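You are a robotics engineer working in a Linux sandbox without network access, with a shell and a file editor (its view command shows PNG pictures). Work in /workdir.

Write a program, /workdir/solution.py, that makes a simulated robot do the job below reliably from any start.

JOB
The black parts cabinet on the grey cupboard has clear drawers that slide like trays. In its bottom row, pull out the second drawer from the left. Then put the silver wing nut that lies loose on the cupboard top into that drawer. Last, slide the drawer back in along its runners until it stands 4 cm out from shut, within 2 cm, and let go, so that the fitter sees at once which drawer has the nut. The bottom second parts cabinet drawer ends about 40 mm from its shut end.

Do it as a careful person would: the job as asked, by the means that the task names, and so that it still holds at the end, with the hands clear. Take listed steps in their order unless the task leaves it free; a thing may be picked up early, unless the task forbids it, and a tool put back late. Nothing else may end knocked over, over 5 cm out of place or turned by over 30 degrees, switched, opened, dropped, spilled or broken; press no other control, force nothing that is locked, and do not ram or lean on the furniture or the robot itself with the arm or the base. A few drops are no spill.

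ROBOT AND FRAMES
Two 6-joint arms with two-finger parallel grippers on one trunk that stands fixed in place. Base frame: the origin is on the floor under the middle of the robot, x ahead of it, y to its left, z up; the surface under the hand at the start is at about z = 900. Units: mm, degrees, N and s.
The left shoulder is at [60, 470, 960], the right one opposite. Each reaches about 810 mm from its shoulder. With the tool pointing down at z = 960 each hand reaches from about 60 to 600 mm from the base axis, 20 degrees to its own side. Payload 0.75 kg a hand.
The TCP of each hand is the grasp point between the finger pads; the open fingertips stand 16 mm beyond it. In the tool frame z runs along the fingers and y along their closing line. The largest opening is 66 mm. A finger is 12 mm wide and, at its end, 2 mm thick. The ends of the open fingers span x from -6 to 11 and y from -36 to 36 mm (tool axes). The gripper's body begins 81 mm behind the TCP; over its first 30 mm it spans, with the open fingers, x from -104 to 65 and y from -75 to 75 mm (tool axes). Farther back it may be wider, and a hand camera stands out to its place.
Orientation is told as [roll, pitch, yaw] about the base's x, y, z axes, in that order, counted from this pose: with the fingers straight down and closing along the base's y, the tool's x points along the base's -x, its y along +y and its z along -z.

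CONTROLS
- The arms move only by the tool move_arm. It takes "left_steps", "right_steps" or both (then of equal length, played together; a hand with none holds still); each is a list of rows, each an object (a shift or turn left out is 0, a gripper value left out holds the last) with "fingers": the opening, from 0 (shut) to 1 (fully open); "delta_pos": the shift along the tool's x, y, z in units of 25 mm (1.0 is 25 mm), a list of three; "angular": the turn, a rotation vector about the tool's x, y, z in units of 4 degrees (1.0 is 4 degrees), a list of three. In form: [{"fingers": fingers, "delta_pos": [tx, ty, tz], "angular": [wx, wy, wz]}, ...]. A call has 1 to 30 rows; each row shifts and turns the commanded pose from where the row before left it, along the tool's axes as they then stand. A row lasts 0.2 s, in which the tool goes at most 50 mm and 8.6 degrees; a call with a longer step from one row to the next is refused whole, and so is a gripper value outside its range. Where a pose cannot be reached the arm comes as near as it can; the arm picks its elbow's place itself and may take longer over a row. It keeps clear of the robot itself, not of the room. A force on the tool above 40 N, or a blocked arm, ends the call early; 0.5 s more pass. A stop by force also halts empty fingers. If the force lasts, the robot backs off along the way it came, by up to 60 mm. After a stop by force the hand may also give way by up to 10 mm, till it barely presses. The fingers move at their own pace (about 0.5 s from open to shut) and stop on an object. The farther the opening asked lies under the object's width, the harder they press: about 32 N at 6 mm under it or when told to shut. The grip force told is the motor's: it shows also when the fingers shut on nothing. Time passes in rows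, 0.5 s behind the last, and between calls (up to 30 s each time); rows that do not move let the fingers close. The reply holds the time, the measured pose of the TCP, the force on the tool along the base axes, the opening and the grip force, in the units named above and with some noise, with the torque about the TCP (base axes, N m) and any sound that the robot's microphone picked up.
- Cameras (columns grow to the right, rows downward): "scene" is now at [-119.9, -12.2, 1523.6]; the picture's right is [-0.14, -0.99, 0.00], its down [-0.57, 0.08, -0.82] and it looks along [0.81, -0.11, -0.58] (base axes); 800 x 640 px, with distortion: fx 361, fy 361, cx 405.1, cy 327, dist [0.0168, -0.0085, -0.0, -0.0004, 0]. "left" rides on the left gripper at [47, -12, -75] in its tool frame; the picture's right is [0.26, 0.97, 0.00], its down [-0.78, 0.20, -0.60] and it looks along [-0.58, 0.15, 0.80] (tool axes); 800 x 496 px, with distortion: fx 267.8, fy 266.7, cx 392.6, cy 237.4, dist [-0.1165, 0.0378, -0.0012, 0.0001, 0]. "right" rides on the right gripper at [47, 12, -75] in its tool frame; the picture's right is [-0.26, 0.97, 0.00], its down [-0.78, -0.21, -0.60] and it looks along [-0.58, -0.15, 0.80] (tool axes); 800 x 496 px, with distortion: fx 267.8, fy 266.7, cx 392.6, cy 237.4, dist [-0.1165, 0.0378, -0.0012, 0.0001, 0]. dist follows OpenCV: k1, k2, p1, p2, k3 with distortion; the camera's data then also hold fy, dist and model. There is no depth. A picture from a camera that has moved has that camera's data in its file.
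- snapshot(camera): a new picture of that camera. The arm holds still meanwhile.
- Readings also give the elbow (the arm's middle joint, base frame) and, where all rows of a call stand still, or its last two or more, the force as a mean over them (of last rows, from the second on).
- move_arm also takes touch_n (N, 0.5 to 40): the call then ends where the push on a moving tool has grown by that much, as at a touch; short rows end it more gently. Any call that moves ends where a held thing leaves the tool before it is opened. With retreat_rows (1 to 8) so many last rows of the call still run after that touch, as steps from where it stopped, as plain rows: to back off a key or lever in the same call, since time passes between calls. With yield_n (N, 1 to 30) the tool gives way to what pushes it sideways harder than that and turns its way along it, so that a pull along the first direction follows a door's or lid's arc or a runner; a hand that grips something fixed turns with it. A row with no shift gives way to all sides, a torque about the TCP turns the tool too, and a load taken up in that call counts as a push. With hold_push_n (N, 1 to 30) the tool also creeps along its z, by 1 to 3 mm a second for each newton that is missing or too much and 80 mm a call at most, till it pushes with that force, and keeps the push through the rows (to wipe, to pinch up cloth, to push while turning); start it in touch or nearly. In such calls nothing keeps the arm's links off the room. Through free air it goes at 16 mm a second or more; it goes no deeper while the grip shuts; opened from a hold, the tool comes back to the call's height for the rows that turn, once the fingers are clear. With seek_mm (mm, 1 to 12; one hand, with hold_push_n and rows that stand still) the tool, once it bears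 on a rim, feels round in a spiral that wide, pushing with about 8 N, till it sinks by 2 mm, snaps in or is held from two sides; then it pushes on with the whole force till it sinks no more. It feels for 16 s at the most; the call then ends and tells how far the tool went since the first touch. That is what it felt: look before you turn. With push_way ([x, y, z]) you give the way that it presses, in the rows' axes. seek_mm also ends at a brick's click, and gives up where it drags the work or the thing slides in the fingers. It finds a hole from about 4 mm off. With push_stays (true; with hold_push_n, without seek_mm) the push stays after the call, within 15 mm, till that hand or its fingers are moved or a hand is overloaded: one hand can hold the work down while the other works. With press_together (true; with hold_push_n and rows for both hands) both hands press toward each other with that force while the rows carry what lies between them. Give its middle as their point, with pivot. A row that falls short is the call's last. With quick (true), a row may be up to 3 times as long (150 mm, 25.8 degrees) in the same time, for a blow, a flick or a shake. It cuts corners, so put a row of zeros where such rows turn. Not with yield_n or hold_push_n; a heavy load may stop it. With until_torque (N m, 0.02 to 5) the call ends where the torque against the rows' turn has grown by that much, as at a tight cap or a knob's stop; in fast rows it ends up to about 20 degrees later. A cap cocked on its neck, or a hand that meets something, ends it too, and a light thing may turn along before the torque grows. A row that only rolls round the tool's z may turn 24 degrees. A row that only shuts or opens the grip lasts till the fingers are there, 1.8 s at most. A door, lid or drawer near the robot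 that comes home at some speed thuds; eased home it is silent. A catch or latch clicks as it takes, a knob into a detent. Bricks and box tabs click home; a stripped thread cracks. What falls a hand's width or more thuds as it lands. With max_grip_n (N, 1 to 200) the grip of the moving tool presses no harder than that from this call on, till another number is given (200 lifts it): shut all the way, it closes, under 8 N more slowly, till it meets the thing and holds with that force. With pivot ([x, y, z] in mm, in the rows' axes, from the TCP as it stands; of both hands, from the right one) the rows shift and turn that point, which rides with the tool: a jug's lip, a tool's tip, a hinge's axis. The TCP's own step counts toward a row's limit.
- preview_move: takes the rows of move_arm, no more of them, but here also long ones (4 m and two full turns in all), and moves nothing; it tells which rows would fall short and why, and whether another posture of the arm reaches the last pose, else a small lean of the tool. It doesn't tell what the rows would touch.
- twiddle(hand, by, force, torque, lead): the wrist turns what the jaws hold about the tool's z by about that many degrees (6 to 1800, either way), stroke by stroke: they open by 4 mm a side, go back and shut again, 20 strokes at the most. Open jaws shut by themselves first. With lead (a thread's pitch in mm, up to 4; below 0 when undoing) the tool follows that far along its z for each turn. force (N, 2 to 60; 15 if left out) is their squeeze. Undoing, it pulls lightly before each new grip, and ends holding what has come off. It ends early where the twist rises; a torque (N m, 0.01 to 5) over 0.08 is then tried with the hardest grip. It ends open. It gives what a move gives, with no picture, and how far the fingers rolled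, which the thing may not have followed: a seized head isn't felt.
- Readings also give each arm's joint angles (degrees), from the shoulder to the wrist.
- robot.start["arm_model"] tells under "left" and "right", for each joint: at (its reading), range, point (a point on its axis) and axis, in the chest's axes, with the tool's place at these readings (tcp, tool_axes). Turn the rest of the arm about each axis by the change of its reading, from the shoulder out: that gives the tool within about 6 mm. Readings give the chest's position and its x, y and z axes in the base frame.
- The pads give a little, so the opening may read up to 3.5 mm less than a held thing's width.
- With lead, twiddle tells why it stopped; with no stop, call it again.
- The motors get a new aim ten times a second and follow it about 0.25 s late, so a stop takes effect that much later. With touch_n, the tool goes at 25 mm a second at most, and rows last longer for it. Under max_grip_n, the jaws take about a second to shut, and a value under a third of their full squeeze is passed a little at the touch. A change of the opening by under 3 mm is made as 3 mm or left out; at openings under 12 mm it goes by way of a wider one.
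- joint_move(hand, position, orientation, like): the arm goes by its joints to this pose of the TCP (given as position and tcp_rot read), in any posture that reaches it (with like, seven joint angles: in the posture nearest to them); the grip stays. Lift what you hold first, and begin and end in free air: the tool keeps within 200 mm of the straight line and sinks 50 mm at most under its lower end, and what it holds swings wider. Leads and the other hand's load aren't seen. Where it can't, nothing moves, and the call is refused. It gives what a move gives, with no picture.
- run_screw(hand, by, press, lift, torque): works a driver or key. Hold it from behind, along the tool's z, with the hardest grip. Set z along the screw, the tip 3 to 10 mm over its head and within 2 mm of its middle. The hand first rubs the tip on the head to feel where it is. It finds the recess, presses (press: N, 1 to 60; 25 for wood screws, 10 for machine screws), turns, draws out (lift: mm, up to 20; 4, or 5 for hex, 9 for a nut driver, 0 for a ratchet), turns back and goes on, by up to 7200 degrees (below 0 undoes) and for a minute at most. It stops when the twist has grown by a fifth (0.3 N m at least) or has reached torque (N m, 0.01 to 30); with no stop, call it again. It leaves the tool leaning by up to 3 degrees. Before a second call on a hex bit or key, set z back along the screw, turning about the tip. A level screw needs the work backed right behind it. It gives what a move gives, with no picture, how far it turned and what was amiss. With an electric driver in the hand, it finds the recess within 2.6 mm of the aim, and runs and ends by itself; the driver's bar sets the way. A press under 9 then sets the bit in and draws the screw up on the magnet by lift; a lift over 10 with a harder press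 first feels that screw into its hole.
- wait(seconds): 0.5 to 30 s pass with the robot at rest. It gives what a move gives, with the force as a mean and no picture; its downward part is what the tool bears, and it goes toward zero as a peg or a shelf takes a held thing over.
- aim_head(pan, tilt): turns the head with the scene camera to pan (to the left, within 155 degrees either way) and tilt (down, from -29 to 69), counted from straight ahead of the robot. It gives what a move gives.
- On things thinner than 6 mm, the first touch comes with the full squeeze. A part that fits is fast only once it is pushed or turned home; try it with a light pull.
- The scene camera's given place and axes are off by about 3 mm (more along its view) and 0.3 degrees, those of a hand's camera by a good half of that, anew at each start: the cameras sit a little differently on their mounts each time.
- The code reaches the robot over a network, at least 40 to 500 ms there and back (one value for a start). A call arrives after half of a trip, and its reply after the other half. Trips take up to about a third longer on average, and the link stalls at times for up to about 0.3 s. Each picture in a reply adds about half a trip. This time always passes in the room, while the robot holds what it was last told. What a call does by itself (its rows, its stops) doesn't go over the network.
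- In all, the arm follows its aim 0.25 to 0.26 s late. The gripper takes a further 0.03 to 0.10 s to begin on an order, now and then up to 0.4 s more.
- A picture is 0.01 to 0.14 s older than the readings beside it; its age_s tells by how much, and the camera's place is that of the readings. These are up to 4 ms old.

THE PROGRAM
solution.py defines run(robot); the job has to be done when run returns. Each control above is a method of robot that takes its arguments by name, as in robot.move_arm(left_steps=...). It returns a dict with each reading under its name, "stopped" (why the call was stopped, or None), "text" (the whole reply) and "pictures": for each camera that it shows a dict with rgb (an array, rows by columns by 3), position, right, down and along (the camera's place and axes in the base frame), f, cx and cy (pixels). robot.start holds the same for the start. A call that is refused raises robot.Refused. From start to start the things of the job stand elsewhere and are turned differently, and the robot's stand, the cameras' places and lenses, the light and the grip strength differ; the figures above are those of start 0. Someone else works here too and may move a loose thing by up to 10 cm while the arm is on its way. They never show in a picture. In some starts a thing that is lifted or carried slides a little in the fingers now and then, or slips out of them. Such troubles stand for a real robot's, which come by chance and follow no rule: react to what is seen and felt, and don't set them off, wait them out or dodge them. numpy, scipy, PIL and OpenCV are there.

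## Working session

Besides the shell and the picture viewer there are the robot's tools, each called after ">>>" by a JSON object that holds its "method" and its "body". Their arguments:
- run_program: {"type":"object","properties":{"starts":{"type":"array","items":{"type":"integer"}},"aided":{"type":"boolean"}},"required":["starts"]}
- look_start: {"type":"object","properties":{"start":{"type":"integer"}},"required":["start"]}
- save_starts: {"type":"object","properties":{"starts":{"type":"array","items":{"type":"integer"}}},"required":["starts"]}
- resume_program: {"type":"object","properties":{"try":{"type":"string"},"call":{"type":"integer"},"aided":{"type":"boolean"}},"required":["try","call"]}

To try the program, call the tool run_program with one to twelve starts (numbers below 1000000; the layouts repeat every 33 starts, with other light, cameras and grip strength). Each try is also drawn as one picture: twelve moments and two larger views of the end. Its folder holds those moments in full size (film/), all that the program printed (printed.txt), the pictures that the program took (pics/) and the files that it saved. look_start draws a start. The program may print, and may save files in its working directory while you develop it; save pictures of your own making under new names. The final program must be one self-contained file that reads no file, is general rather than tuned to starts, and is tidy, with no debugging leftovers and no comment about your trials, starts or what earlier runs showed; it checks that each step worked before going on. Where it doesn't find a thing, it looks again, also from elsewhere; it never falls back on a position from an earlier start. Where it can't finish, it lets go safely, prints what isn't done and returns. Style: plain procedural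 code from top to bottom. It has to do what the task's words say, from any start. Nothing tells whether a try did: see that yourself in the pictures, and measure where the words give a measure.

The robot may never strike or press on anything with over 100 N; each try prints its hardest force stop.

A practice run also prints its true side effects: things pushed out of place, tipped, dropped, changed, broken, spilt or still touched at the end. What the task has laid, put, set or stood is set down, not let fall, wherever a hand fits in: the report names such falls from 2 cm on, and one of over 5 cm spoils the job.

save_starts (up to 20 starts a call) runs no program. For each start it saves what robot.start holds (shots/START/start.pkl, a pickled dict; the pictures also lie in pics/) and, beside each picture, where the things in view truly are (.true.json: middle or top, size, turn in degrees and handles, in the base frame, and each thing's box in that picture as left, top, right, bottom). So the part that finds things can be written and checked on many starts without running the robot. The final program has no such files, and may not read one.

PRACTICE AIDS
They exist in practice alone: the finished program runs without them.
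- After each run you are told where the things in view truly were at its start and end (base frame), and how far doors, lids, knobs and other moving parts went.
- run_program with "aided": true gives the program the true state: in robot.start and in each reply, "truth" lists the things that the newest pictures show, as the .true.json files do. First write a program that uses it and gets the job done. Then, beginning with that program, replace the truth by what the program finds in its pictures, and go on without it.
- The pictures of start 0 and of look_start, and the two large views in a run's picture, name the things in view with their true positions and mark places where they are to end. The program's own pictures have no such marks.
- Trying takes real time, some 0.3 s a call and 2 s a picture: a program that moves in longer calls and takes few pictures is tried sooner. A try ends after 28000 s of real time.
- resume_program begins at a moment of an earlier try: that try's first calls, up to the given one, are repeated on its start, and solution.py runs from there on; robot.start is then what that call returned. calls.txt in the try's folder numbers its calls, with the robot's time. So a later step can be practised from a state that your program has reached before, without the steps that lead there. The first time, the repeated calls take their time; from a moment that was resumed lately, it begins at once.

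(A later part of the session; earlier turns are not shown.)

```bash
cd /workdir && ls && cat build.sh && wc -l src/*.py && cat src/10_head.py src/20_arm.py
```

```text
__pycache__
a1.py
a10.py
a2.py
a3.py
a3b.py
a4.py
a5.py
a6.py
a7.py
a8.py
a9.py
build.sh
core.py
dev.py
fits.pkl
grid.py
kin.py
lg.py
mont.py
nutviews.pkl
pics
runs
shots
solution.py
src
start0
t1.py
t2.py
t3.py
t4.py
t5.py
t6.py
tab.py
tail1.py
tail2.py
vis.py
xlib.py
#!/bin/bash
# build.sh [tail]: joins the parts into solution.py (and core.py for offline tests)
cd /workdir; cat src/[0-9]*.py > core.py; cat core.py $1 > solution.py; python3 -m py_compile solution.py
   52 src/10_head.py
  252 src/20_arm.py
  167 src/30_see.py
   70 src/40_nut.py
   95 src/50_drawer.py
   65 src/60_plan.py
  135 src/70_job.py
  836 total
"""Pull out a parts cabinet drawer, lay the wing nut in it and leave it 40 mm out.

Once the cabinet is found, all places are in its frame: the origin is on the cupboard top, under
the middle of the wanted drawer's front; x goes into the cabinet, y to the left and z up. The arms'
readings are too rough for the job, so each hand is placed by what its own camera sees.
"""
import itertools

import cv2
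import numpy as np
from scipy.ndimage import gaussian_filter1d
from scipy.spatial.transform import Rotation

# The cabinet and its drawers (mm).
TOP_HEIGHT = 900.0
COLUMN, ROW = 97.2, 73.0
UPRIGHTS = COLUMN * np.array([1.5, 0.5, -0.5, -1.5, -2.5])
SHELVES = 2.5 + ROW * np.arange(5)
FRONT_X, FLOOR_Z, RIM_Z, HALF_WIDTH = -4.0, 12.0, 71.5, 44.0
TAB_X, TAB_Z, TAB_WIDTH = -18.0, 45.5, 55.0
PULLED_OUT, LEFT_OUT = 125.0, 40.0
TOP_LOW, TOP_HIGH = np.array([-295.0, -520.0]), np.array([-8.0, 185.0])
CLUTTER_HEIGHT = 155.0

# The hands (mm, tool axes) and the joints (degrees, from the waist to the wrist).
TIP = np.array([3.5, 0.0, 16.0])
FULL_GAP, NUT_GAP, RELEASE_GAP = 66.0, 36.0, 20.0
POINT_DOWN = np.diag([-1.0, 1.0, -1.0])
TAB_AXES = Rotation.from_euler("y", -58, degrees=True).as_matrix() @ POINT_DOWN
HAND_TO_TOOL = np.array([[0.0, 0.0, 1.0], [0.0, 1.0, 0.0], [-1.0, 0.0, 0.0]])
JOINT_PLAY = np.array([0.12, 1.1, 0.35, 0.2, 0.2, 0.1])

# How far the truth may lie from the readings: six joint angles, then a shift.
ERROR_AT_START = np.array([1.5, 1.0, 1.2, 3.5, 2.5, 3.5, 7.0, 7.0, 7.0])
ERROR_DRIFT = np.array([0.1, 0.2, 0.2, 0.5, 0.6, 0.5, 1.0, 1.0, 1.0])

UP = np.array([0.0, 0.0, 1.0])
RULED_OUT = 1000.0


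class GiveUp(Exception):
    """A step can't be finished."""


def turn(axes, degrees):
    return Rotation.from_euler(axes, degrees, degrees=True).as_matrix()


def length(v):
    return np.linalg.norm(v, axis=-1)


# ---------------------------------------------------------------- arm kinematics

def make_arm(start, name):
    model = start["arm_model"][name]
    shoulder, elbow, wrist = (np.array(model["point"][k]) for k in (1, 3, 5))
    position, axes = read_pose(start, name)
    picture = start["pictures"][name]
    return {
        "name": name,
        "shoulder": shoulder + start["chest position"],
        "links": (length(elbow - shoulder), length(wrist - elbow), length(model["tcp"] - wrist)),
        "camera_place": (picture["position"] - position) @ axes,
        "camera_axes": picture_axes(picture) @ axes,
        "error": np.zeros(9),
        "doubt": np.diag(ERROR_AT_START ** 2),
        "placed": False,
        "lag": np.zeros(6),
    }


def read_pose(reply, name):
    return np.array(reply[name + "_position"]), turn("xyz", reply[name + "_tcp_rot"]) @ POINT_DOWN


def in_site(job, position, axes):
    return (position - job["origin"]) @ job["axes"], job["axes"].T @ axes


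def forward(job, arm, q):
    """TCP places and tool axes for joint angles; the last axis of q runs over the joints."""
    upper, fore, tool = arm["links"]
    upper_arm = turn("ZY", q[..., :2])
    forearm = turn("ZY", np.stack([q[..., 0], q[..., 1] + q[..., 2]], -1))
    hand = forearm @ turn("XYX", q[..., 3:])
    shoulder = (arm["shoulder"] - job["origin"]) @ job["axes"]
    tcp = shoulder + upper * upper_arm[..., 0] + fore * forearm[..., 0] + tool * hand[..., 0]
    return tcp, hand @ HAND_TO_TOOL


def inverse(job, arm, tcp, axes):
    """Joint angles with the elbow up; out of reach, the elbow comes out straight."""
    upper, fore, tool = arm["links"]
    wrist = tcp - tool * axes[..., 2] - (arm["shoulder"] - job["origin"]) @ job["axes"]
    x, y, z = np.moveaxis(wrist, -1, 0)
    bend = np.arccos(np.clip((length(wrist) ** 2 - upper ** 2 - fore ** 2) / (2 * upper * fore), -1, 1))
    dip = -np.arctan2(z, np.hypot(x, y)) - np.arctan2(fore * np.sin(bend), upper + fore * np.cos(bend))
    waist, dip, bend = np.degrees([np.arctan2(y, x), dip, bend])
    forearm = turn("ZY", np.stack([waist, dip + bend], -1))
    hand = np.swapaxes(forearm, -1, -2) @ axes @ HAND_TO_TOOL.T
    wrist_angles = Rotation.from_matrix(hand).as_euler("XYX", degrees=True)
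    return np.concatenate([np.stack([waist, dip, bend], -1), wrist_angles], -1)


def joint_room(q):
    """Degrees left before a joint's end, a straight elbow or a straight wrist."""
    return np.min([-9 - q[..., 1], q[..., 2] - 8, 160 - q[..., 2], 172 - np.abs(q[..., 3]),
                   q[..., 4] - 2, 123 - q[..., 4], 170 - np.abs(q[..., 5])], axis=0)


def read_joints(job, arm):
    return inverse(job, arm, *in_site(job, *read_pose(job["reply"], arm["name"])))


def true_pose(job, arm, q=None, error=None):
    """Where the tool is believed to be when its joints read q."""
    q = read_joints(job, arm) if q is None else q
    error = arm["error"] if error is None else error
    tcp, axes = forward(job, arm, q + error[..., :6])
    return tcp + error[..., 6:], axes


def joints_for(job, arm, tip, axes):
    """The joint readings at which the point between the fingertips truly is at tip."""
    return inverse(job, arm, tip - axes @ TIP - arm["error"][6:], axes) - arm["error"][:6]


def tip_pose(job, arm):
    tcp, axes = true_pose(job, arm)
    return tcp + axes @ TIP, axes


def finger_gap(job, arm):
    return job["reply"][arm["name"] + "_finger_gap"]


# ---------------------------------------------------------------- free room

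def edge_points(corners, spacing):
    """Points along the edges of a box-like solid whose corners are indexed [2][2][2]."""
    points = []
    for axis in range(3):
        for a, b in zip(*np.moveaxis(corners, axis, 0).reshape(2, 4, 3)):
            points.extend(np.linspace(a, b, int(length(b - a) / spacing) + 2))
    return np.unique(np.round(points, 1), axis=0)


def box_points(low, high, spacing):
    return edge_points(np.array(list(itertools.product(*zip(low, high))), float).reshape(2, 2, 2, 3), spacing)


def hand_points(gap):
    """The outline of the fingers and of the rest of the hand, measured from between the fingertips."""
    sections = [(16, -2, 9, 2), (-10, -13, 16, 13), (-50, -31, 28, 22), (-72, -27, 27, 22)]
    fingers = []
    heights = np.linspace(-72, 16, 16)
    z, back, front, thick = np.array(sections[::-1], float).T
    for side, edge, depth in itertools.product((-1, 1), (back, front), (0, 1)):
        y = side * (gap / 2 + depth * np.interp(heights, z, thick))
        fingers.append(np.stack([np.interp(heights, z, edge), y, heights], -1))
    bracket = np.array([[[(x, y, z) for x, z in pair] for y in (-23, 23)]
                        for pair in (((-103, -100), (-112, -122)), ((-62, -118), (-72, -141)))], float)
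    camera = [(52 + 11 * np.cos(a), y, -81 + 11 * np.sin(a)) for a in np.arange(8) * np.pi / 4 for y in (-20, 0, 20)]
    body = [box_points((-18, -76, -108), (23, 76, -77), 14), camera, edge_points(bracket, 24),
            box_points((-32, -32, -215), (32, 32, -105), 40)]
    return np.concatenate(fingers) - TIP, np.concatenate(body) - TIP


def furniture(out, hollow=False):
    """Boxes (low and high corner) round the cabinet, its tabs and the drawer that stands out."""
    right, left, front = UPRIGHTS[-1] - 8, UPRIGHTS[0] + 8, FRONT_X - out
    boxes = [((FRONT_X, right, 0), (200, left, SHELVES[-1] + 8)),
             ((TAB_X, right, TAB_Z + ROW - 4), (0, left, SHELVES[-1])),
             ((TAB_X, right, TAB_Z - 3), (0, -COLUMN / 2, TAB_Z + 3)),
             ((TAB_X, COLUMN / 2, TAB_Z - 3), (0, left, TAB_Z + 3)),
             ((TAB_X - out, -TAB_WIDTH / 2, TAB_Z - 3), (front, TAB_WIDTH / 2, TAB_Z + 3))]
    if hollow:
        boxes += [((front, -HALF_WIDTH, 0), (front + 2.5, HALF_WIDTH, RIM_Z)),
                  ((front, -HALF_WIDTH, 0), (0, 2.5 - HALF_WIDTH, RIM_Z)),
                  ((front, HALF_WIDTH - 2.5, 0), (0, HALF_WIDTH, RIM_Z))]
    else:
        boxes += [((front, -HALF_WIDTH, 0), (0, HALF_WIDTH, RIM_Z))]
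    return boxes


def surroundings():
    """Boxes over both sides of the cabinet, where other things may stand."""
    return [((-300, -900, -100), (200, UPRIGHTS[-1] - 30, CLUTTER_HEIGHT)),
            ((-300, UPRIGHTS[0] + 40, -100), (200, 1200, CLUTTER_HEIGHT))]


def clearance(tips, axes, gap, boxes):
    """For each pose, the least distance from the hand to the boxes, and from its body to the top."""
    fingers, body = hand_points(gap)
    points = (tips[:, None] + np.concatenate([fingers, body]) @ np.swapaxes(axes, 1, 2)).astype(np.float32)
    least = points[:, len(fingers):, 2].min(1)
    for low, high in np.array(boxes, np.float32):
        outside = np.maximum(low - points, points - high)
        distance = length(np.maximum(outside, 0)) + np.minimum(outside.max(-1), 0)
        least = np.minimum(least, distance.min(1))
    return least


# ---------------------------------------------------------------- moving

def send(job, arm, rows):
    """Plays rows; tells whether all of them ran."""
    for first in range(0, len(rows), 30):
        job["reply"] = job["robot"].move_arm(**{arm["name"] + "_steps": rows[first:first + 30]})
        if job["reply"]["stopped"]:
            print(f"The {arm['name']} arm was stopped: {job['reply']['stopped']}")
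            return False
    return True


def follow(job, arm, path, gap=None, pressing=False):
    """Takes the joints' readings along a path, commanding ahead of them by the joints' play."""
    q, lag = read_joints(job, arm), arm["lag"]
    commands = [q + lag]
    for goal in path:
        step, q = goal - q, goal
        pushed = np.clip(np.clip(lag, -JOINT_PLAY, JOINT_PLAY) + 8 * step, -JOINT_PLAY, JOINT_PLAY)
        lag = np.where(step > 0, np.maximum(lag, pushed), np.minimum(lag, pushed))
        commands.append(q + lag)
    tcp, axes = forward(job, arm, np.array(commands))
    rows = []
    for k in range(len(path)):
        shift = (tcp[k + 1] - tcp[k]) @ axes[k]
        twist = Rotation.from_matrix(axes[k].T @ axes[k + 1]).as_rotvec(degrees=True)
        parts = int(max(length(shift) / 45, length(twist) / 8)) + 1
        rows += [{"delta_pos": (shift / 25 / parts).tolist(), "angular": (twist / 4 / parts).tolist()}] * parts
    if gap is not None:
        rows[0] = dict(rows[0], fingers=gap / FULL_GAP)
    ran = send(job, arm, rows)
    limit = JOINT_PLAY + (2.0 if pressing else 0.4)
    arm["lag"] = np.clip(commands[-1] - read_joints(job, arm), -limit, limit) * ran
    return ran


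def move_straight(job, arm, tip, axes, step=12.0, gap=None, pressing=False):
    """Moves the fingertips along a line, by so many mm a row."""
    tip_now, axes_now = tip_pose(job, arm)
    twist = Rotation.from_matrix(axes_now.T @ axes).as_rotvec()
    count = int(max(length(tip - tip_now) / step, np.degrees(length(twist)) / 4)) + 1
    share = np.arange(1, count + 1)[:, None] / count
    path = joints_for(job, arm, tip_now + share * (tip - tip_now),
                      axes_now @ Rotation.from_rotvec(share * twist).as_matrix())
    return follow(job, arm, path, gap, pressing)


def settle(job, arm, tip, axes, within=1.5, step=12.0):
    """Moves straight to a pose and takes out what friction leaves; tells how far off it ends."""
    for _ in range(6):
        ran = move_straight(job, arm, tip, axes, step)
        miss = length(tip_pose(job, arm)[0] - tip)
        if miss < within or not ran:
            break
    return miss


def travel(job, arm, tip, axes, gap=None):
    """Swings the arm to a pose by its joints, on the lowest arc that is clear of everything."""
    start, goal = read_joints(job, arm), joints_for(job, arm, tip, axes)
    share = np.linspace(0, 1, 41)[:, None]
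    boxes = furniture(job["out"]) + surroundings()
    width = max(finger_gap(job, arm), gap or 0)
    best = None
    for rise, draw_in in itertools.product((0, 4, 8, 14, 22), (0, 8, 16, 28)):
        bulge = np.array([0, -rise - draw_in, 1.5 * draw_in, 0, rise / 2 - draw_in / 2, 0])
        path = start + share * (goal - start) + np.sin(np.pi * share) * bulge
        tcp, turned = true_pose(job, arm, path)
        tips = tcp + turned @ TIP
        room = np.minimum(clearance(tips, turned, width, boxes), tips[:, 2] - 25)
        wanted = np.minimum(35, np.minimum(room[0] + 150 * share[:, 0], room[-1] + 150 * (1 - share[:, 0])))
        strain = np.maximum(min(0, joint_room(start), joint_room(goal)) - joint_room(path), 0).max()
        cost = 10 * np.maximum(wanted - room, 0).max() + 20 * strain + rise + draw_in / 2
        if best is None or cost < best[0]:
            best = cost, path, tcp, turned
    _, path, tcp, turned = best
    twist = Rotation.from_matrix(np.swapaxes(turned[:-1], 1, 2) @ turned[1:]).magnitude()
    rows = np.concatenate([[0], np.cumsum(np.maximum(length(np.diff(tcp, axis=0)) / 25, np.degrees(twist) / 6) + 1e-6)])
    share = np.linspace(0, 1, int(rows[-1]) + 4)[1:]
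    eased = rows[-1] * (share - np.sin(2 * np.pi * share) / 12)
    return follow(job, arm, np.stack([np.interp(eased, rows, joint) for joint in path.T], -1), gap)


def set_fingers(job, arm, gap):
    send(job, arm, [{"fingers": gap / FULL_GAP}, {}, {}])
    return finger_gap(job, arm)


def rest_pose(job, arm, aside=0.0):
    """A pose high up before the arm's own shoulder, out of the head camera's way."""
    place = arm["shoulder"] + (200, np.sign(arm["shoulder"][1]) * aside, 195)
    return in_site(job, place, POINT_DOWN)


def park(job, arm, aside=0.0):
    tip, axes = rest_pose(job, arm, aside)
    if length(tip_pose(job, arm)[0] - tip) > 40:
        travel(job, arm, tip, axes)
```

```bash
cd /workdir && cat src/30_see.py src/40_nut.py
```

```text
# ---------------------------------------------------------------- cameras

def picture_axes(picture):
    """The picture's right, down and along as the rows of a true rotation."""
    u, _, v = np.linalg.svd([picture["right"], picture["down"], picture["along"]])
    return u @ v


def take_view(job, camera):
    """A new picture in grey, with its lens and with its camera's pose as read."""
    picture = job["robot"].snapshot(camera=camera)["pictures"][camera]
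    place, axes = in_site(job, np.array(picture["position"]), picture_axes(picture).T)
    grey = cv2.cvtColor(np.asarray(picture["rgb"], np.uint8), cv2.COLOR_RGB2GRAY).astype(np.float32)
    return dict(picture, grey=grey, shown=np.ones_like(grey), place=place, axes=axes.T)


def project(view, seen):
    """Pixels of points that are given in the camera's own axes; far out if they can't be in view."""
    depth = np.maximum(seen[..., 2], 1e-3)
    x, y = np.clip(seen[..., 0] / depth, -3, 3), np.clip(seen[..., 1] / depth, -3, 3)
    k1, k2, p1, p2, k3 = view["dist"]
    r = x * x + y * y
    radial = 1 + r * (k1 + r * (k2 + r * k3))
    u = view["f"] * (x * radial + 2 * p1 * x * y + p2 * (r + 2 * x * x)) + view["cx"]
    v = view["fy"] * (y * radial + p1 * (r + 2 * y * y) + 2 * p2 * x * y) + view["cy"]
    return np.where((r < 6)[..., None], np.stack([u, v], -1), -100).astype(np.float32)


def sample(view, image, seen):
    """The image's values at points in the camera's own axes; 0 where they are out of view."""
    pixels = project(view, seen).reshape(-1, seen.shape[-2], 2)
    return cv2.remap(image, pixels, None, cv2.INTER_LINEAR).reshape(seen.shape[:-1])


def to_camera(view, points):
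    return (points - view["place"]) @ view["axes"].T


# ---------------------------------------------------------------- the cabinet's black grid

def grid_marks():
    """Points on the middle lines of the cabinet's bars, the way across each bar, and its width."""
    marks = [(0, y, z + t * ROW, 0, 1, 0, 12.5 if y in UPRIGHTS[[0, -1]] else 8)
             for y in UPRIGHTS for z in SHELVES[:-1] for t in (0.2, 0.4, 0.6, 0.8)]
    marks += [(0, y + t * COLUMN, z, 0, 0, 1, 8.5)
              for z in SHELVES for y in UPRIGHTS[1:] for t in (0.16, 0.33, 0.5, 0.67, 0.84)]
    marks = np.array(marks)
    return marks[:, :3], marks[:, 3:6], marks[:, 6]


def find_bars(view, reach):
    """Which marks have a dark bar within reach, and where its middle is on the cabinet's front."""
    marks, across, width = grid_marks()
    steps = np.arange(-reach - 12, reach + 12.1, 0.25)
    lines = marks[:, None] + steps[:, None] * across[:, None]
    along = np.cross(across, (1, 0, 0))[:, None]
    shade = np.mean([sample(view, view["grey"], to_camera(view, lines + s * along)) for s in (-3, 0, 3)], 0)
    slope = gaussian_filter1d(shade, 2.5, axis=1, order=1)
    best, middle, half = np.zeros((3, len(marks)))
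    for span in range(22, 61):
        centres = (steps[:-span] + steps[span:]) / 2
        edges = np.maximum(-slope[:, :-span], 0) * np.maximum(slope[:, span:], 0)
        edges *= (np.abs(centres) <= reach) * (np.abs(span / 4 - width) <= 2.5)[:, None]
        better = edges.max(1) > best
        best[better], middle[better], half[better] = edges.max(1)[better], centres[edges.argmax(1)][better], span / 8
    off = steps - middle[:, None]

    def mean_shade(where):
        return (shade * where).sum(1) / np.maximum(where.sum(1), 1)

    dark = mean_shade(np.abs(off) < half[:, None] - 1)
    beside = np.minimum(*(mean_shade(np.abs(side * off - half[:, None] - 2.5) < 1.5) for side in (-1, 1)))
    found = (shade.min(1) > 0) & (beside > 1.35 * dark + 8) & (np.abs(middle) < reach - 0.1)
    return found, marks + middle[:, None] * across


def fit_grid(view, camera_of, first, expected, doubt):
    """Fits the state that gives the camera's pose to the bars; returns it, its doubt and the marks that agree."""
    marks, across, _ = grid_marks()
    state, prior = first.copy(), np.linalg.inv(doubt)
    for reach in (10, 6, 4, 3):
        place, axes = camera_of(state)
        found, middles = find_bars(dict(view, place=place, axes=axes), reach)
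        rays = (middles[found] - place) @ axes.T
        noise = np.hypot(0.7, 0.4 * length(rays) / view["f"])

        def misfit(trial):
            place, axes = camera_of(trial)
            ways = rays @ axes
            return ((place - ways * place[0] / ways[:, :1] - marks[found]) * across[found]).sum(1) / noise

        slopes = np.array([(misfit(state + 0.01 * d) - misfit(state)) / 0.01 for d in np.eye(len(state))])
        for _ in range(6):
            miss = misfit(state)
            weight = 0.2 / (1 + (miss / (reach / 2)) ** 2)
            knowledge = prior + (slopes * weight) @ slopes.T
            state -= np.linalg.solve(knowledge, prior @ (state - expected) + slopes @ (weight * miss))
    return state, np.linalg.inv(knowledge), int((np.abs(misfit(state)) < 2).sum())


def search_cabinet(view):
    """The cabinet's rough x, y, z and turn in the base frame, from a view of the head camera."""
    shade = np.log(cv2.GaussianBlur(view["grey"], (0, 0), 0.8) + 8)
    thin_dark = np.minimum(cv2.morphologyEx(shade, cv2.MORPH_BLACKHAT, np.ones((9, 9), np.uint8)), 0.6)
    heights = TOP_HEIGHT + np.concatenate([SHELVES, SHELVES[:-1] + 0.3 * ROW, SHELVES[:-1] + 0.7 * ROW])
    sideways, bars = np.arange(-900, 900, 3.0), np.round((UPRIGHTS[::-1] - UPRIGHTS[-1]) / 3).astype(int)
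    whole, upright = np.full(bars[-1] + 1, 1 / bars[-1]), np.zeros(bars[-1] + 1)
    upright[bars] = 1 / len(bars)
    best = -np.inf, None
    for yaw, distance in itertools.product(np.arange(-30, 31, 3), np.arange(350, 900, 5)):
        line = np.stack([np.full_like(sideways, distance), sideways, 0 * sideways], -1) @ turn("z", yaw).T
        dark = sample(view, thin_dark, to_camera(view, line + heights[:, None, None] * UP))
        on_shelves, between = dark[:5].mean(0), dark[5:].mean(0)
        score = np.correlate(on_shelves - 2 * between, whole) + np.correlate(between, upright)
        if score.max() > best[0]:
            origin = line[score.argmax()] + turn("z", yaw) @ (0, -UPRIGHTS[-1], TOP_HEIGHT)
            best = score.max(), np.append(origin, yaw)
    return best[1]


def locate_cabinet(view):
    """The cabinet's x, y, z and turn in the base frame, or None."""
    def camera_of(state):
        return (view["place"] - state[:3]) @ turn("z", state[3]), view["axes"] @ turn("z", state[3])

    rough = search_cabinet(view)
    state, _, agreeing = fit_grid(view, camera_of, rough, rough, np.diag([20.0, 20.0, 2.0, 4.0]) ** 2)
    place, axes = camera_of(state)
    found, _ = find_bars(dict(view, place=place, axes=axes), 4)
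    marks = grid_marks()[0]
    leftmost = found[marks[:, 1] > UPRIGHTS[1] + 1].mean()
    return state if agreeing > 0.55 * len(marks) and leftmost > 0.4 else None


def look(job, arm):
    """A view from a hand, posed by the cabinet's grid where that shows; it also mends the arm's error."""
    view = take_view(job, arm["name"])
    tool = view["axes"].T @ arm["camera_axes"]
    q = inverse(job, arm, view["place"] - tool @ arm["camera_place"], tool)

    def camera_of(error):
        tcp, axes = true_pose(job, arm, q, error)
        return tcp + axes @ arm["camera_place"], arm["camera_axes"] @ np.swapaxes(axes, -1, -2)

    moved = length(q - arm.get("looked_from", q))
    arm["looked_from"] = q
    arm["doubt"] = arm["doubt"] + np.diag(ERROR_DRIFT ** 2) * min(0.3 + moved / 20, 3)
    trials = np.random.default_rng(0).multivariate_normal(arm["error"], 1.5 * arm["doubt"], 3000)
    marks, across, _ = grid_marks()
    places, axes = camera_of(trials)
    shade = cv2.GaussianBlur(np.log(view["grey"] + 8), (0, 0), 1.5)
    on, one_side, other_side = (sample(view, shade, (marks + s * across - places[:, None]) @ np.swapaxes(axes, 1, 2))
                                for s in (0, -10, 10))
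    score = (np.clip(np.minimum(one_side, other_side) - on, 0, 0.6) * (on > 1)).sum(1)
    fits = [fit_grid(view, camera_of, first, arm["error"], arm["doubt"]) for first in trials[np.argsort(-score)[:3]]]
    error, doubt, view["agreeing"] = max(fits, key=lambda fit: fit[2])
    if view["agreeing"] >= 25:
        arm["error"], arm["doubt"], arm["placed"] = error, doubt, True
    view["place"], view["axes"] = camera_of(arm["error"])
    fingers = hand_points(finger_gap(job, arm))[0] + TIP
    for finger in np.split(fingers[fingers[:, 2] > -52], 2):
        outline = cv2.convexHull(project(view, (finger - arm["camera_place"]) @ arm["camera_axes"].T).astype(np.int32))
        cv2.fillConvexPoly(view["shown"], outline, 0)
    view["shown"] = cv2.erode(view["shown"], np.ones((15, 15)))
    return view


# ---------------------------------------------------------------- the wing nut

def nut_points():
    """Points that fill the upright nut, from the middle of its hub; the wings lie along x."""
    x, y, z = np.mgrid[-19:19.1:0.7, -6.3:6.4:0.7, -5:14.1:0.7].reshape(3, -1)
    along, across = 0.76 * (np.abs(x) - 11.3) + 0.65 * (z - 6.5), 0.76 * (z - 6.5) - 0.65 * (np.abs(x) - 11.3)
    wings = ((along / 10) ** 2 + (across / 4) ** 2 < 1) & (np.abs(y) < 1)
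    return np.stack([x, y, z], -1)[wings | (np.hypot(x, y) < 6.2) & (z < 5)]


def detail(view, seen, grain):
    """How busy the picture is at a grid of points, from 0 to 1; grain is a pixel's size in that grid."""
    shade = np.log(sample(view, view["grey"], seen) + 8)
    shade = cv2.GaussianBlur(shade, (0, 0), max(0.6, 0.5 * grain))
    slope = np.hypot(*np.gradient(shade)) * max(1.0, grain)
    shown = cv2.erode(sample(view, view["shown"], seen), np.ones((5, 5))) > 0.99
    if not shown.any():
        return np.zeros_like(shade)
    return (np.clip((slope - 2 * np.median(slope[shown])) / 0.09, 0, 1) * shown).astype(np.float32)


def match_nut(view, near):
    """The best fit of the nut's shape, upright or on its side, near a place of its hub."""
    ray = near - view["place"]
    across = np.cross(ray, UP) / length(np.cross(ray, UP))
    plane = np.array([np.cross(ray, across) / length(ray), across])
    steps = np.arange(-48.0, 49.0)
    grain = length(ray) / view["f"]
    busy = detail(view, to_camera(view, near + steps[:, None, None] * plane[0] + steps[:, None] * plane[1]), grain)
    solid, best = nut_points(), {"score": 0.0}
    for lean, yaws in ((0, range(0, 180, 6)), (105, range(0, 360, 12))):
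        for yaw in yaws:
            points = solid @ turn("xz", (lean, yaw)).T
            points = points @ plane.T / (1 + points @ ray / (ray @ ray))[:, None]
            shape = np.zeros((69, 69), np.float32)
            shape[tuple(np.round(np.clip(points, -34, 34) + 34).astype(int).T)] = 1
            shape = np.minimum(1.6 * cv2.GaussianBlur(shape, (0, 0), max(1.0, 0.7 * grain)), 1)
            _, score, _, (column, row) = cv2.minMaxLoc(cv2.matchTemplate(busy, shape, cv2.TM_CCOEFF_NORMED))
            strength = (busy[row:row + 69, column:column + 69] * shape).sum() / shape.sum()
            score *= min(1.0, strength / 0.55) * (0.93 if lean else 1.0)
            if score > best["score"]:
                way = ray + (np.array([row, column]) - 14) @ plane
                best = {"score": score, "place": view["place"] + way * ray[2] / way[2], "yaw": yaw, "upright": lean == 0}
    return best


def spot_nut(view, low, high, least, floor=0.0):
    """The nut, if it shows well enough between two corners (x, y) of a level floor."""
    places = np.stack(np.meshgrid(np.arange(low[0] - 30, high[0] + 30, 1.5), np.arange(low[1] - 30, high[1] + 30, 1.5),
                                  floor + 8, indexing="ij"), -1)[:, :, 0]
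    grain = length(places.mean((0, 1)) - view["place"]) / view["f"] / 1.5
    busy = detail(view, to_camera(view, places), grain)
    lone = cv2.GaussianBlur(busy, (0, 0), 5) - 2 * cv2.GaussianBlur(busy, (0, 0), 15)
    lone *= ((places[..., :2] >= low) & (places[..., :2] <= high)).all(-1)
    peaks = (lone == cv2.dilate(lone, np.ones((15, 15)))) & (lone > 0.02)
    likely = places[peaks][np.argsort(-lone[peaks])[:6]]
    nut = max((match_nut(view, place - 3 * UP) for place in likely), key=lambda nut: nut["score"], default=None)
    return nut if nut and nut["score"] > least else None


def hide_furniture(job, view):
    """Leaves the cabinet and its drawers out of a view, so that their edges aren't taken for the nut's."""
    for low, high in furniture(job["out"]):
        pixels = project(view, to_camera(view, box_points(np.maximum(low, (-999, -999, 2)), high, 10)))
        pixels = pixels[pixels[:, 0] != -100]
        if len(pixels):
            cv2.fillConvexPoly(view["shown"], cv2.convexHull(pixels.astype(np.int32)), 0)
    return view
```

```bash
cd /workdir && cat src/50_drawer.py src/60_plan.py src/70_job.py; cat dev.py lg.py
```

```text
# ---------------------------------------------------------------- finding the cabinet

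def aim_head(job, place):
    """Turns the head toward a place."""
    x, y, z = job["origin"] + job["axes"] @ place - job["head"]
    pan, tilt = np.degrees([np.arctan2(y, x), np.arctan2(-z, np.hypot(x, y))])
    job["reply"] = job["robot"].aim_head(pan=float(pan), tilt=float(min(tilt, 65)))


def find_cabinet(job):
    """Sets the cabinet's frame, with both arms drawn out of the head camera's way."""
    for aside, ahead in itertools.product((0, 160), (0, -400, 400)):
        for arm in job["arms"]:
            if ahead == 0:
                move_straight(job, arm, *rest_pose(job, arm, aside), step=30)
        aim_head(job, np.array([560.0, ahead, 1000.0]))
        found = locate_cabinet(take_view(job, "scene"))
        if found is not None:
            job["origin"], job["axes"] = found[:3], turn("z", found[3])
            return
    raise GiveUp("the parts cabinet was not found")


def take_bearings(job, arm):
    """Shows the cabinet to a hand that hasn't seen it yet, to learn the error of that arm's readings."""
    shoulder = in_site(job, arm["shoulder"], POINT_DOWN)[0]
    for back, height, pitch in ((210, 150, -45), (250, 190, -55), (170, 130, -55)):
        if arm["placed"]:
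            return
        tip = np.array([-back, np.clip(shoulder[1], -150, 50), height])
        yaw = np.degrees(np.arctan2(tip[1] - shoulder[1], tip[0] - shoulder[0])) / 2
        travel(job, arm, tip, turn("yz", (pitch, yaw)) @ POINT_DOWN, FULL_GAP)
        look(job, arm)
    if not arm["placed"]:
        raise GiveUp(f"the {arm['name']} hand's camera doesn't find the cabinet")


# ---------------------------------------------------------------- the drawer

def tab_grip(out):
    """Where the fingertips are when they hold the tab of a drawer that stands so far out."""
    return np.array([TAB_X + 8 - out, 0, TAB_Z - 2])


def take_tab(job, arm):
    """Shuts the fingers on both ends of the drawer's tab; tells whether they hold it."""
    grip = tab_grip(job["out"])
    travel(job, arm, grip + (-50, 0, 20), TAB_AXES, FULL_GAP)
    for _ in range(4):
        look(job, arm)
        if length(tip_pose(job, arm)[0] - grip + (24, 0, 0)) < 2.5:
            break
        settle(job, arm, grip - (24, 0, 0), TAB_AXES)
    for out in np.arange(job["out"], max(job["out"] - 50, -9), -8):
        settle(job, arm, tab_grip(out), TAB_AXES, within=2.5, step=6)
        if holds_tab(set_fingers(job, arm, TAB_WIDTH - 15)):
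            return True
        set_fingers(job, arm, FULL_GAP)
    return False


def holds_tab(gap):
    return TAB_WIDTH - 6 < gap < TAB_WIDTH + 4


def slide_drawer(job, goal):
    """Slides the drawer by its tab till it stands so far out, and lets go."""
    stroke = np.array([tab_grip(0), tab_grip(PULLED_OUT + 50)])
    arm = max(job["arms"], key=lambda arm: joint_room(joints_for(job, arm, stroke, TAB_AXES)).min())
    work_with(job, arm)
    for _ in range(3):
        held = take_tab(job, arm)
        for step in (7, 3):
            tip = tip_pose(job, arm)[0]
            if held and abs(tip[0] - tab_grip(goal)[0]) > 1.5:
                move_straight(job, arm, np.append(tab_grip(goal)[0], tip[1:]), TAB_AXES, step)
                look(job, arm)
                held = holds_tab(finger_gap(job, arm))
                if held:
                    job["out"] = min(tab_grip(0)[0] - tip_pose(job, arm)[0][0], PULLED_OUT)
        set_fingers(job, arm, FULL_GAP)
        move_straight(job, arm, tip_pose(job, arm)[0] + (-35, 0, 12), TAB_AXES)
        if held and abs(job["out"] - goal) < 8:
            return
    raise GiveUp(f"the drawer could not be slid to {goal:.0f} mm out")


def work_with(job, arm):
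    """Gets the other arm out of the way and this one ready."""
    for other in job["arms"]:
        if other is not arm:
            park(job, other)
    take_bearings(job, arm)


# ---------------------------------------------------------------- choosing poses
# A pose is a row: the fingertips' x, y and z, then the hand's roll, pitch and yaw.

def pose_axes(poses):
    return turn("xyz", poses[..., 3:6]) @ POINT_DOWN


def cheapest(low, high, cost):
    """The row between two limits that costs least, by narrowing random draws; None if none will do."""
    random, span = np.random.default_rng(0), np.subtract(high, low)
    rows = random.uniform(low, high, (900, len(span)))
    for spread in (0.1, 0.05, 0.025, 0.012):
        good = rows[np.argsort(cost(rows))[:16]]
        others = np.repeat(good, 10, 0) + spread * span * random.normal(size=(160, len(span)))
        rows = np.concatenate([good, np.clip(others, low, high)])
    costs = cost(rows)
    return {"pose": rows[costs.argmin()], "cost": costs.min()} if costs.min() < RULED_OUT else None


def reach_cost(job, arm, poses):
    """Grows toward the end of the arm's reach, at the pose or on the way down to it."""
    room = np.minimum(*(joint_room(joints_for(job, arm, poses[:, :3] + rise * UP, pose_axes(poses))) for rise in (0, 80)))
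    return (np.maximum(28 - room, 0) / 8) ** 2 + RULED_OUT * (room < 4)


def room_cost(poses, gap, boxes, wanted):
    """Grows as the hand has less than the wanted room round it."""
    room = np.minimum(*(clearance(poses[:, :3] + rise * UP, pose_axes(poses), gap, boxes) for rise in (0, 50)))
    return 25 * (np.maximum(wanted - room, 0) / wanted) ** 2 + RULED_OUT * (room < wanted / 5)


def grip_cost(poses, wings):
    """Least where the fingers close level and across the wings, leaning a little, with the cabinet in view."""
    roll, pitch, yaw = poses[:, 3:6].T
    askew = np.abs((yaw - wings + 90) % 180 - 90)
    return (askew / 13) ** 2 + RULED_OUT * (askew > 40) + (roll / 6) ** 2 + ((pitch + 15) / 16) ** 2 + (yaw / 90) ** 2


def plan_pick(job, arm, nut, out):
    """How an arm takes the nut while the drawer stands so far out."""
    tip = (*nut["place"][:2], 2)
    return cheapest((*tip, -15, -48, -180), (*tip, 15, 15, 180), lambda poses: (
        reach_cost(job, arm, poses) + room_cost(poses, NUT_GAP, furniture(out), 22) + grip_cost(poses, nut["yaw"])))


def plan_into_drawer(job, arm, out):
    """How an arm reaches down to the floor of the open drawer."""
    return cheapest((-80, -18, FLOOR_Z + 4, -14, -44, -8), (-40, 18, FLOOR_Z + 11, 14, -26, 8), lambda poses: (
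        reach_cost(job, arm, poses) + 2 * room_cost(poses, RELEASE_GAP, furniture(out, hollow=True), 10)
        + 0.6 * (poses[:, 2] - FLOOR_Z) + (poses[:, 3] / 10) ** 2))


def plan_aside(job, arm, grip, nut, taker):
    """Where an arm stands the nut down again, out of the drawer's way, so that the taker gets it well."""
    def cost(rows):
        taking = np.concatenate([rows[:, :3], rows[:, 6:]], 1)
        return (reach_cost(job, arm, rows) + room_cost(rows, NUT_GAP, furniture(job["out"]), 22) + (rows[:, 5] / 90) ** 2
                + reach_cost(job, taker, taking) + room_cost(taking, NUT_GAP, furniture(PULLED_OUT), 22)
                + grip_cost(taking, nut["yaw"] + rows[:, 5] - grip[5])
                + ((rows[:, 0] + 205) / 20) ** 2 + 2 * np.exp(-(rows[:, 1] / 50) ** 2))

    roll, pitch = grip[3:5]
    return cheapest((-240, -190, 2, roll, pitch, -180, -15, -48, -180), (-185, 110, 2, roll, pitch, 180, 15, 15, 180), cost)


# ---------------------------------------------------------------- handling the nut

def find_nut(job):
    """Looks for the nut on the cupboard top: with the head, then with each hand from several places."""
    for aside in (0, 160):
        for arm in job["arms"]:
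            park(job, arm, aside)
        aim_head(job, np.array([-150.0, -80.0 - aside, 0.0]))
        nut = spot_nut(hide_furniture(job, take_view(job, "scene")), TOP_LOW, TOP_HIGH, 0.7)
        if nut:
            return nut
    return None


def lower_to_touch(job, arm, tip, axes):
    """Lowers the fingertips in short steps till the top stops them."""
    for height in (4, 0, -4, -8, -12):
        move_straight(job, arm, tip + height * UP, axes, step=4)
        if height <= 0 and tip_pose(job, arm)[0][2] > tip[2] + height + 3.5:
            break


def holds_nut(job, arm):
    return finger_gap(job, arm) > 4


def pick_nut(job, arm, nut):
    """Takes the nut by its hub; gives the pose of the grip and the nut as last seen, or None."""
    plan = plan_pick(job, arm, nut, job["out"])
    if not plan:
        return None
    grip = plan["pose"]
    axes = pose_axes(grip)
    travel(job, arm, grip[:3] + 60 * UP, axes, NUT_GAP)
    for attempt in range(4):
        seen = spot_nut(hide_furniture(job, look(job, arm)), grip[:2] - 35, grip[:2] + 35, 0.5)
        if not seen:
            return None
        if attempt == 0 and abs((seen["yaw"] - nut["yaw"] + 90) % 180 - 90) > 15:
            grip = (plan_pick(job, arm, seen, job["out"]) or plan)["pose"]
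            axes = pose_axes(grip)
            travel(job, arm, grip[:3] + 60 * UP, axes)
            continue
        grip[:2] = seen["place"][:2]
        if length(tip_pose(job, arm)[0] - grip[:3] - 26 * UP) < 4:
            break
        settle(job, arm, grip[:3] + 26 * UP, axes, within=2)
    lower_to_touch(job, arm, grip[:3], axes)
    if not 6 < set_fingers(job, arm, 0) < 20:
        set_fingers(job, arm, NUT_GAP)
        move_straight(job, arm, grip[:3] + 50 * UP, axes)
        return None
    move_straight(job, arm, grip[:3] + 40 * UP, axes, step=8)
    return (grip, seen) if holds_nut(job, arm) else None


def set_nut_aside(job, arm, pose):
    """Stands the held nut on the cupboard top."""
    tip, axes = pose[:3], pose_axes(pose)
    travel(job, arm, tip + 40 * UP, axes)
    if holds_nut(job, arm):
        look(job, arm)
        settle(job, arm, tip + 14 * UP, axes, within=4)
        lower_to_touch(job, arm, tip, axes)
    set_fingers(job, arm, NUT_GAP)
    move_straight(job, arm, tip_pose(job, arm)[0] + 50 * UP, axes, step=8)


def lay_nut_in(job, arm, pose):
    """Lowers the held nut to the drawer's floor and lets go; tells whether it was held that far."""
    tip, axes = pose[:3], pose_axes(pose)
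    travel(job, arm, np.append(tip[:2] - (12, 0), RIM_Z + 30), axes)
    for rise in (62, 30, 12):
        if holds_nut(job, arm):
            look(job, arm)
            settle(job, arm, tip + rise * UP, axes, within=2.5, step=8)
    laid = holds_nut(job, arm)
    if laid:
        move_straight(job, arm, tip, axes, step=4)
        look(job, arm)
        set_fingers(job, arm, RELEASE_GAP)
    move_straight(job, arm, tip + 80 * UP, axes, step=6)
    set_fingers(job, arm, FULL_GAP)
    look(job, arm)
    return laid


def put_nut_in_drawer(job):
    """Opens the drawer and lays the nut in it, first moving the nut where it is in the way or out of reach."""
    for _ in range(12):
        is_open = job["out"] > PULLED_OUT - 15
        nut = find_nut(job)
        if not nut:
            raise GiveUp("the wing nut was not found")
        picks = {arm["name"]: plan_pick(job, arm, nut, PULLED_OUT) for arm in job["arms"]}
        lays = {arm["name"]: plan_into_drawer(job, arm, PULLED_OUT) for arm in job["arms"]}
        x, y, _ = nut["place"]
        in_the_way = x > -PULLED_OUT - 40 and abs(y) < HALF_WIDTH + 35 or not any(p and p["cost"] < 11 for p in picks.values())
        if not is_open and not in_the_way:
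            slide_drawer(job, PULLED_OUT)
            continue
        if is_open and not any(picks.values()):
            slide_drawer(job, 5)
            continue
        if not is_open:
            picks = {arm["name"]: plan_pick(job, arm, nut, job["out"]) for arm in job["arms"]}
        if not any(picks.values()) or not any(lays.values()):
            raise GiveUp("neither arm reaches the wing nut" if any(lays.values()) else "neither arm reaches into the drawer")
        taker = min(job["arms"], key=lambda arm: (lays[arm["name"]] or {"cost": np.inf})["cost"])
        arm = min(job["arms"], key=lambda arm: (picks[arm["name"]] or {"cost": np.inf})["cost"] + 12 * (arm is not taker))
        work_with(job, arm)
        held = pick_nut(job, arm, nut)
        if not held:
            continue
        lay = is_open and arm is taker and plan_into_drawer(job, arm, job["out"])
        if not lay:
            aside = plan_aside(job, arm, *held, taker)
            set_nut_aside(job, arm, aside["pose"] if aside else held[0])
        elif lay_nut_in(job, arm, lay["pose"]):
            return
    raise GiveUp("the wing nut could not be brought into the drawer")


def run(robot):
    job = {"robot": robot, "reply": robot.start, "origin": np.zeros(3), "axes": np.eye(3), "out": 0.0,
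           "head": np.array(robot.start["pictures"]["scene"]["position"]),
           "arms": [make_arm(robot.start, name) for name in ("left", "right")]}
    try:
        find_cabinet(job)
        put_nut_in_drawer(job)
        slide_drawer(job, LEFT_OUT)
        for arm in job["arms"]:
            park(job, arm)
    except GiveUp as trouble:
        print(f"Not done: {trouble}.")


# ---- development wrapper
import pickle as _pk, sys as _sys, io as _io
np.set_printoptions(precision=1, suppress=True, linewidth=200)
_LOG, _NOTES, _J = [], [], {}
def _note(*a):
    b = _io.StringIO(); print(f"[{_J['job']['reply']['time']:.0f}]" if 'job' in _J else '', *a, file=b); _NOTES.append(b.getvalue())
def _wrap(name, show):
    f = globals()[name]
    def g(*a, **k):
        if a and isinstance(a[0], dict) and 'robot' in a[0]: _J['job'] = a[0]
        r = f(*a, **k)
        show(r, *a, **k)
        return r
    globals()[name] = g
def _v(view, tag):
    j = _J['job']
    _LOG.append((tag, {k: (v.astype(np.uint8) if k == 'shown' else v) for k, v in view.items() if k != 'grey'}, dict(out=j['out'], origin=j['origin'], axes=j['axes'], time=j['reply']['time'], truth=_J.get('truth'))))
    return len(_LOG) - 1
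def _truth():
    t = _J.get('truth') or []
    o = _J['job']['origin']
    r = ''
    for a in t:
        if a['name'] == 'wing nut': r += f" Tnut {np.array(a['centre']) - o} y{a['yaw']} t{a['tilt']}"
        if a['name'] == 'bottom second parts cabinet drawer': r += f" Tout {a['now']}"
    return r
class _Robot:
    def __init__(s, r): s.r = r; s.start = r.start; s.Refused = r.Refused; s.n = 0
    def __getattr__(s, n):
        def f(*a, **k):
            r = getattr(s.r, n)(*a, **k); s.n += 1
            if n == 'snapshot': _J['truth'] = r.get('truth')
            if r.get('stopped'): _note('STOPPED', s.n, r['stopped'])
            if 'text' in r and ('sound' in r['text'].lower() or 'heard' in r['text'].lower()): _note('SOUND', [l for l in r['text'].split('\n') if 'sound' in l.lower() or 'heard' in l.lower()])
            return r
        return f
_rpy = lambda axes: Rotation.from_matrix(axes @ POINT_DOWN).as_euler('xyz', degrees=True).round()
_wrap('look', lambda r, job, arm: _note('look', _v(r, arm['name']), arm['name'][0], r['agreeing'], 'tip', tip_pose(job, arm)[0], 'gap', finger_gap(job, arm), _truth()))
_wrap('take_view', lambda r, job, c: c == 'scene' and _note('scene', _v(r, 'scene'), _truth()))
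_wrap('move_straight', lambda r, job, arm, tip, *a, **k: _note('   move', job['robot'].n, tip, 'miss', tip_pose(job, arm)[0] - tip, 'lag', arm['lag'][:3], 'F', np.round(job['reply'][arm['name'] + '_ft_force'])))
_wrap('travel', lambda r, job, arm, tip, axes, *a, **k: _note(' travel', job['robot'].n, arm['name'][0], tip, _rpy(axes), 'miss', tip_pose(job, arm)[0] - tip, 'q', read_joints(job, arm).round(), 'lag', arm['lag'][:3]))
_wrap('set_fingers', lambda r, job, arm, gap: _note(' fingers', gap, '->', r, job['reply'][arm['name'] + '_grasp_force'], 'tip', tip_pose(job, arm)[0]))
_wrap('find_cabinet', lambda r, job: _note('CABINET', job['origin'], np.degrees(np.arcsin(job['axes'][1, 0])).round(2)))
_wrap('slide_drawer', lambda r, job, goal: _note('SLID', goal, round(job['out'], 1)))
_wrap('spot_nut', lambda r, *a, **k: _note(' nut', r and (round(float(r['score']), 2), r['place'], r['yaw'], r['upright'])))
_wrap('lower_to_touch', lambda r, job, arm, tip, axes: _note('TOUCH', tip_pose(job, arm)[0] - tip))
_wrap('pick_nut', lambda r, *a: _note('PICKED', r and r[0]))
_wrap('set_nut_aside', lambda r, job, arm, pose: _note('ASIDE', pose))
_wrap('lay_nut_in', lambda r, job, arm, pose: _note('LAID', r, pose))
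_run = run
def run(robot):
    try:
        _run(_Robot(robot))
    finally:
        _pk.dump(_LOG, open('log.pkl', 'wb')); open('notes.txt', 'w').write(''.join(_NOTES))
import pickle,sys,cv2,numpy as np
from core import *
def load(run): return pickle.load(open(f'/workdir/runs/{run}/log.pkl','rb'))
def wire(v,im,lo,hi,col):
    C=np.array(list(itertools.product(*zip(lo,hi))),float).reshape(2,2,2,3)
    for ax in range(3):
        for a,b in zip(*np.moveaxis(C,ax,0).reshape(2,4,3)):
            S=to_camera(v,np.linspace(a,b,20)); P=project(v,S)
            for p,s in zip(P,S):
                if s[2]>5: cv2.circle(im,(int(round(p[0])),int(round(p[1]))),1,col,-1)
if __name__=='__main__':
    L=load(sys.argv[1]); cols=int(sys.argv[2]); sc=float(sys.argv[3]); T=[]
    for a in sys.argv[4:]:
        w=a.endswith('w'); k=int(a.rstrip('w')); tag,v,j=L[k]; im=np.array(v['rgb']).copy()
        if w:
            out=j['out']; wire(v,im,(FRONT_X-out,-HALF_WIDTH,FLOOR_Z-3),(0,HALF_WIDTH,RIM_Z),(0,255,0)); wire(v,im,(TAB_X-out,-27.5,TAB_Z),(FRONT_X-out,27.5,TAB_Z),(255,0,0))
        im=cv2.resize(im,(int(800*sc),int(496*sc)),interpolation=cv2.INTER_AREA) if im.shape[0]!=496 or sc!=1 else im
        cv2.putText(im,str(k),(5,18),0,.6,(255,255,0),2); T.append(im)
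    while len(T)%cols: T.append(T[0]*0)
    cv2.imwrite('/workdir/pics/z.png',np.vstack([np.hstack(T[i:i+cols]) for i in range(0,len(T),cols)])[...,::-1])
```

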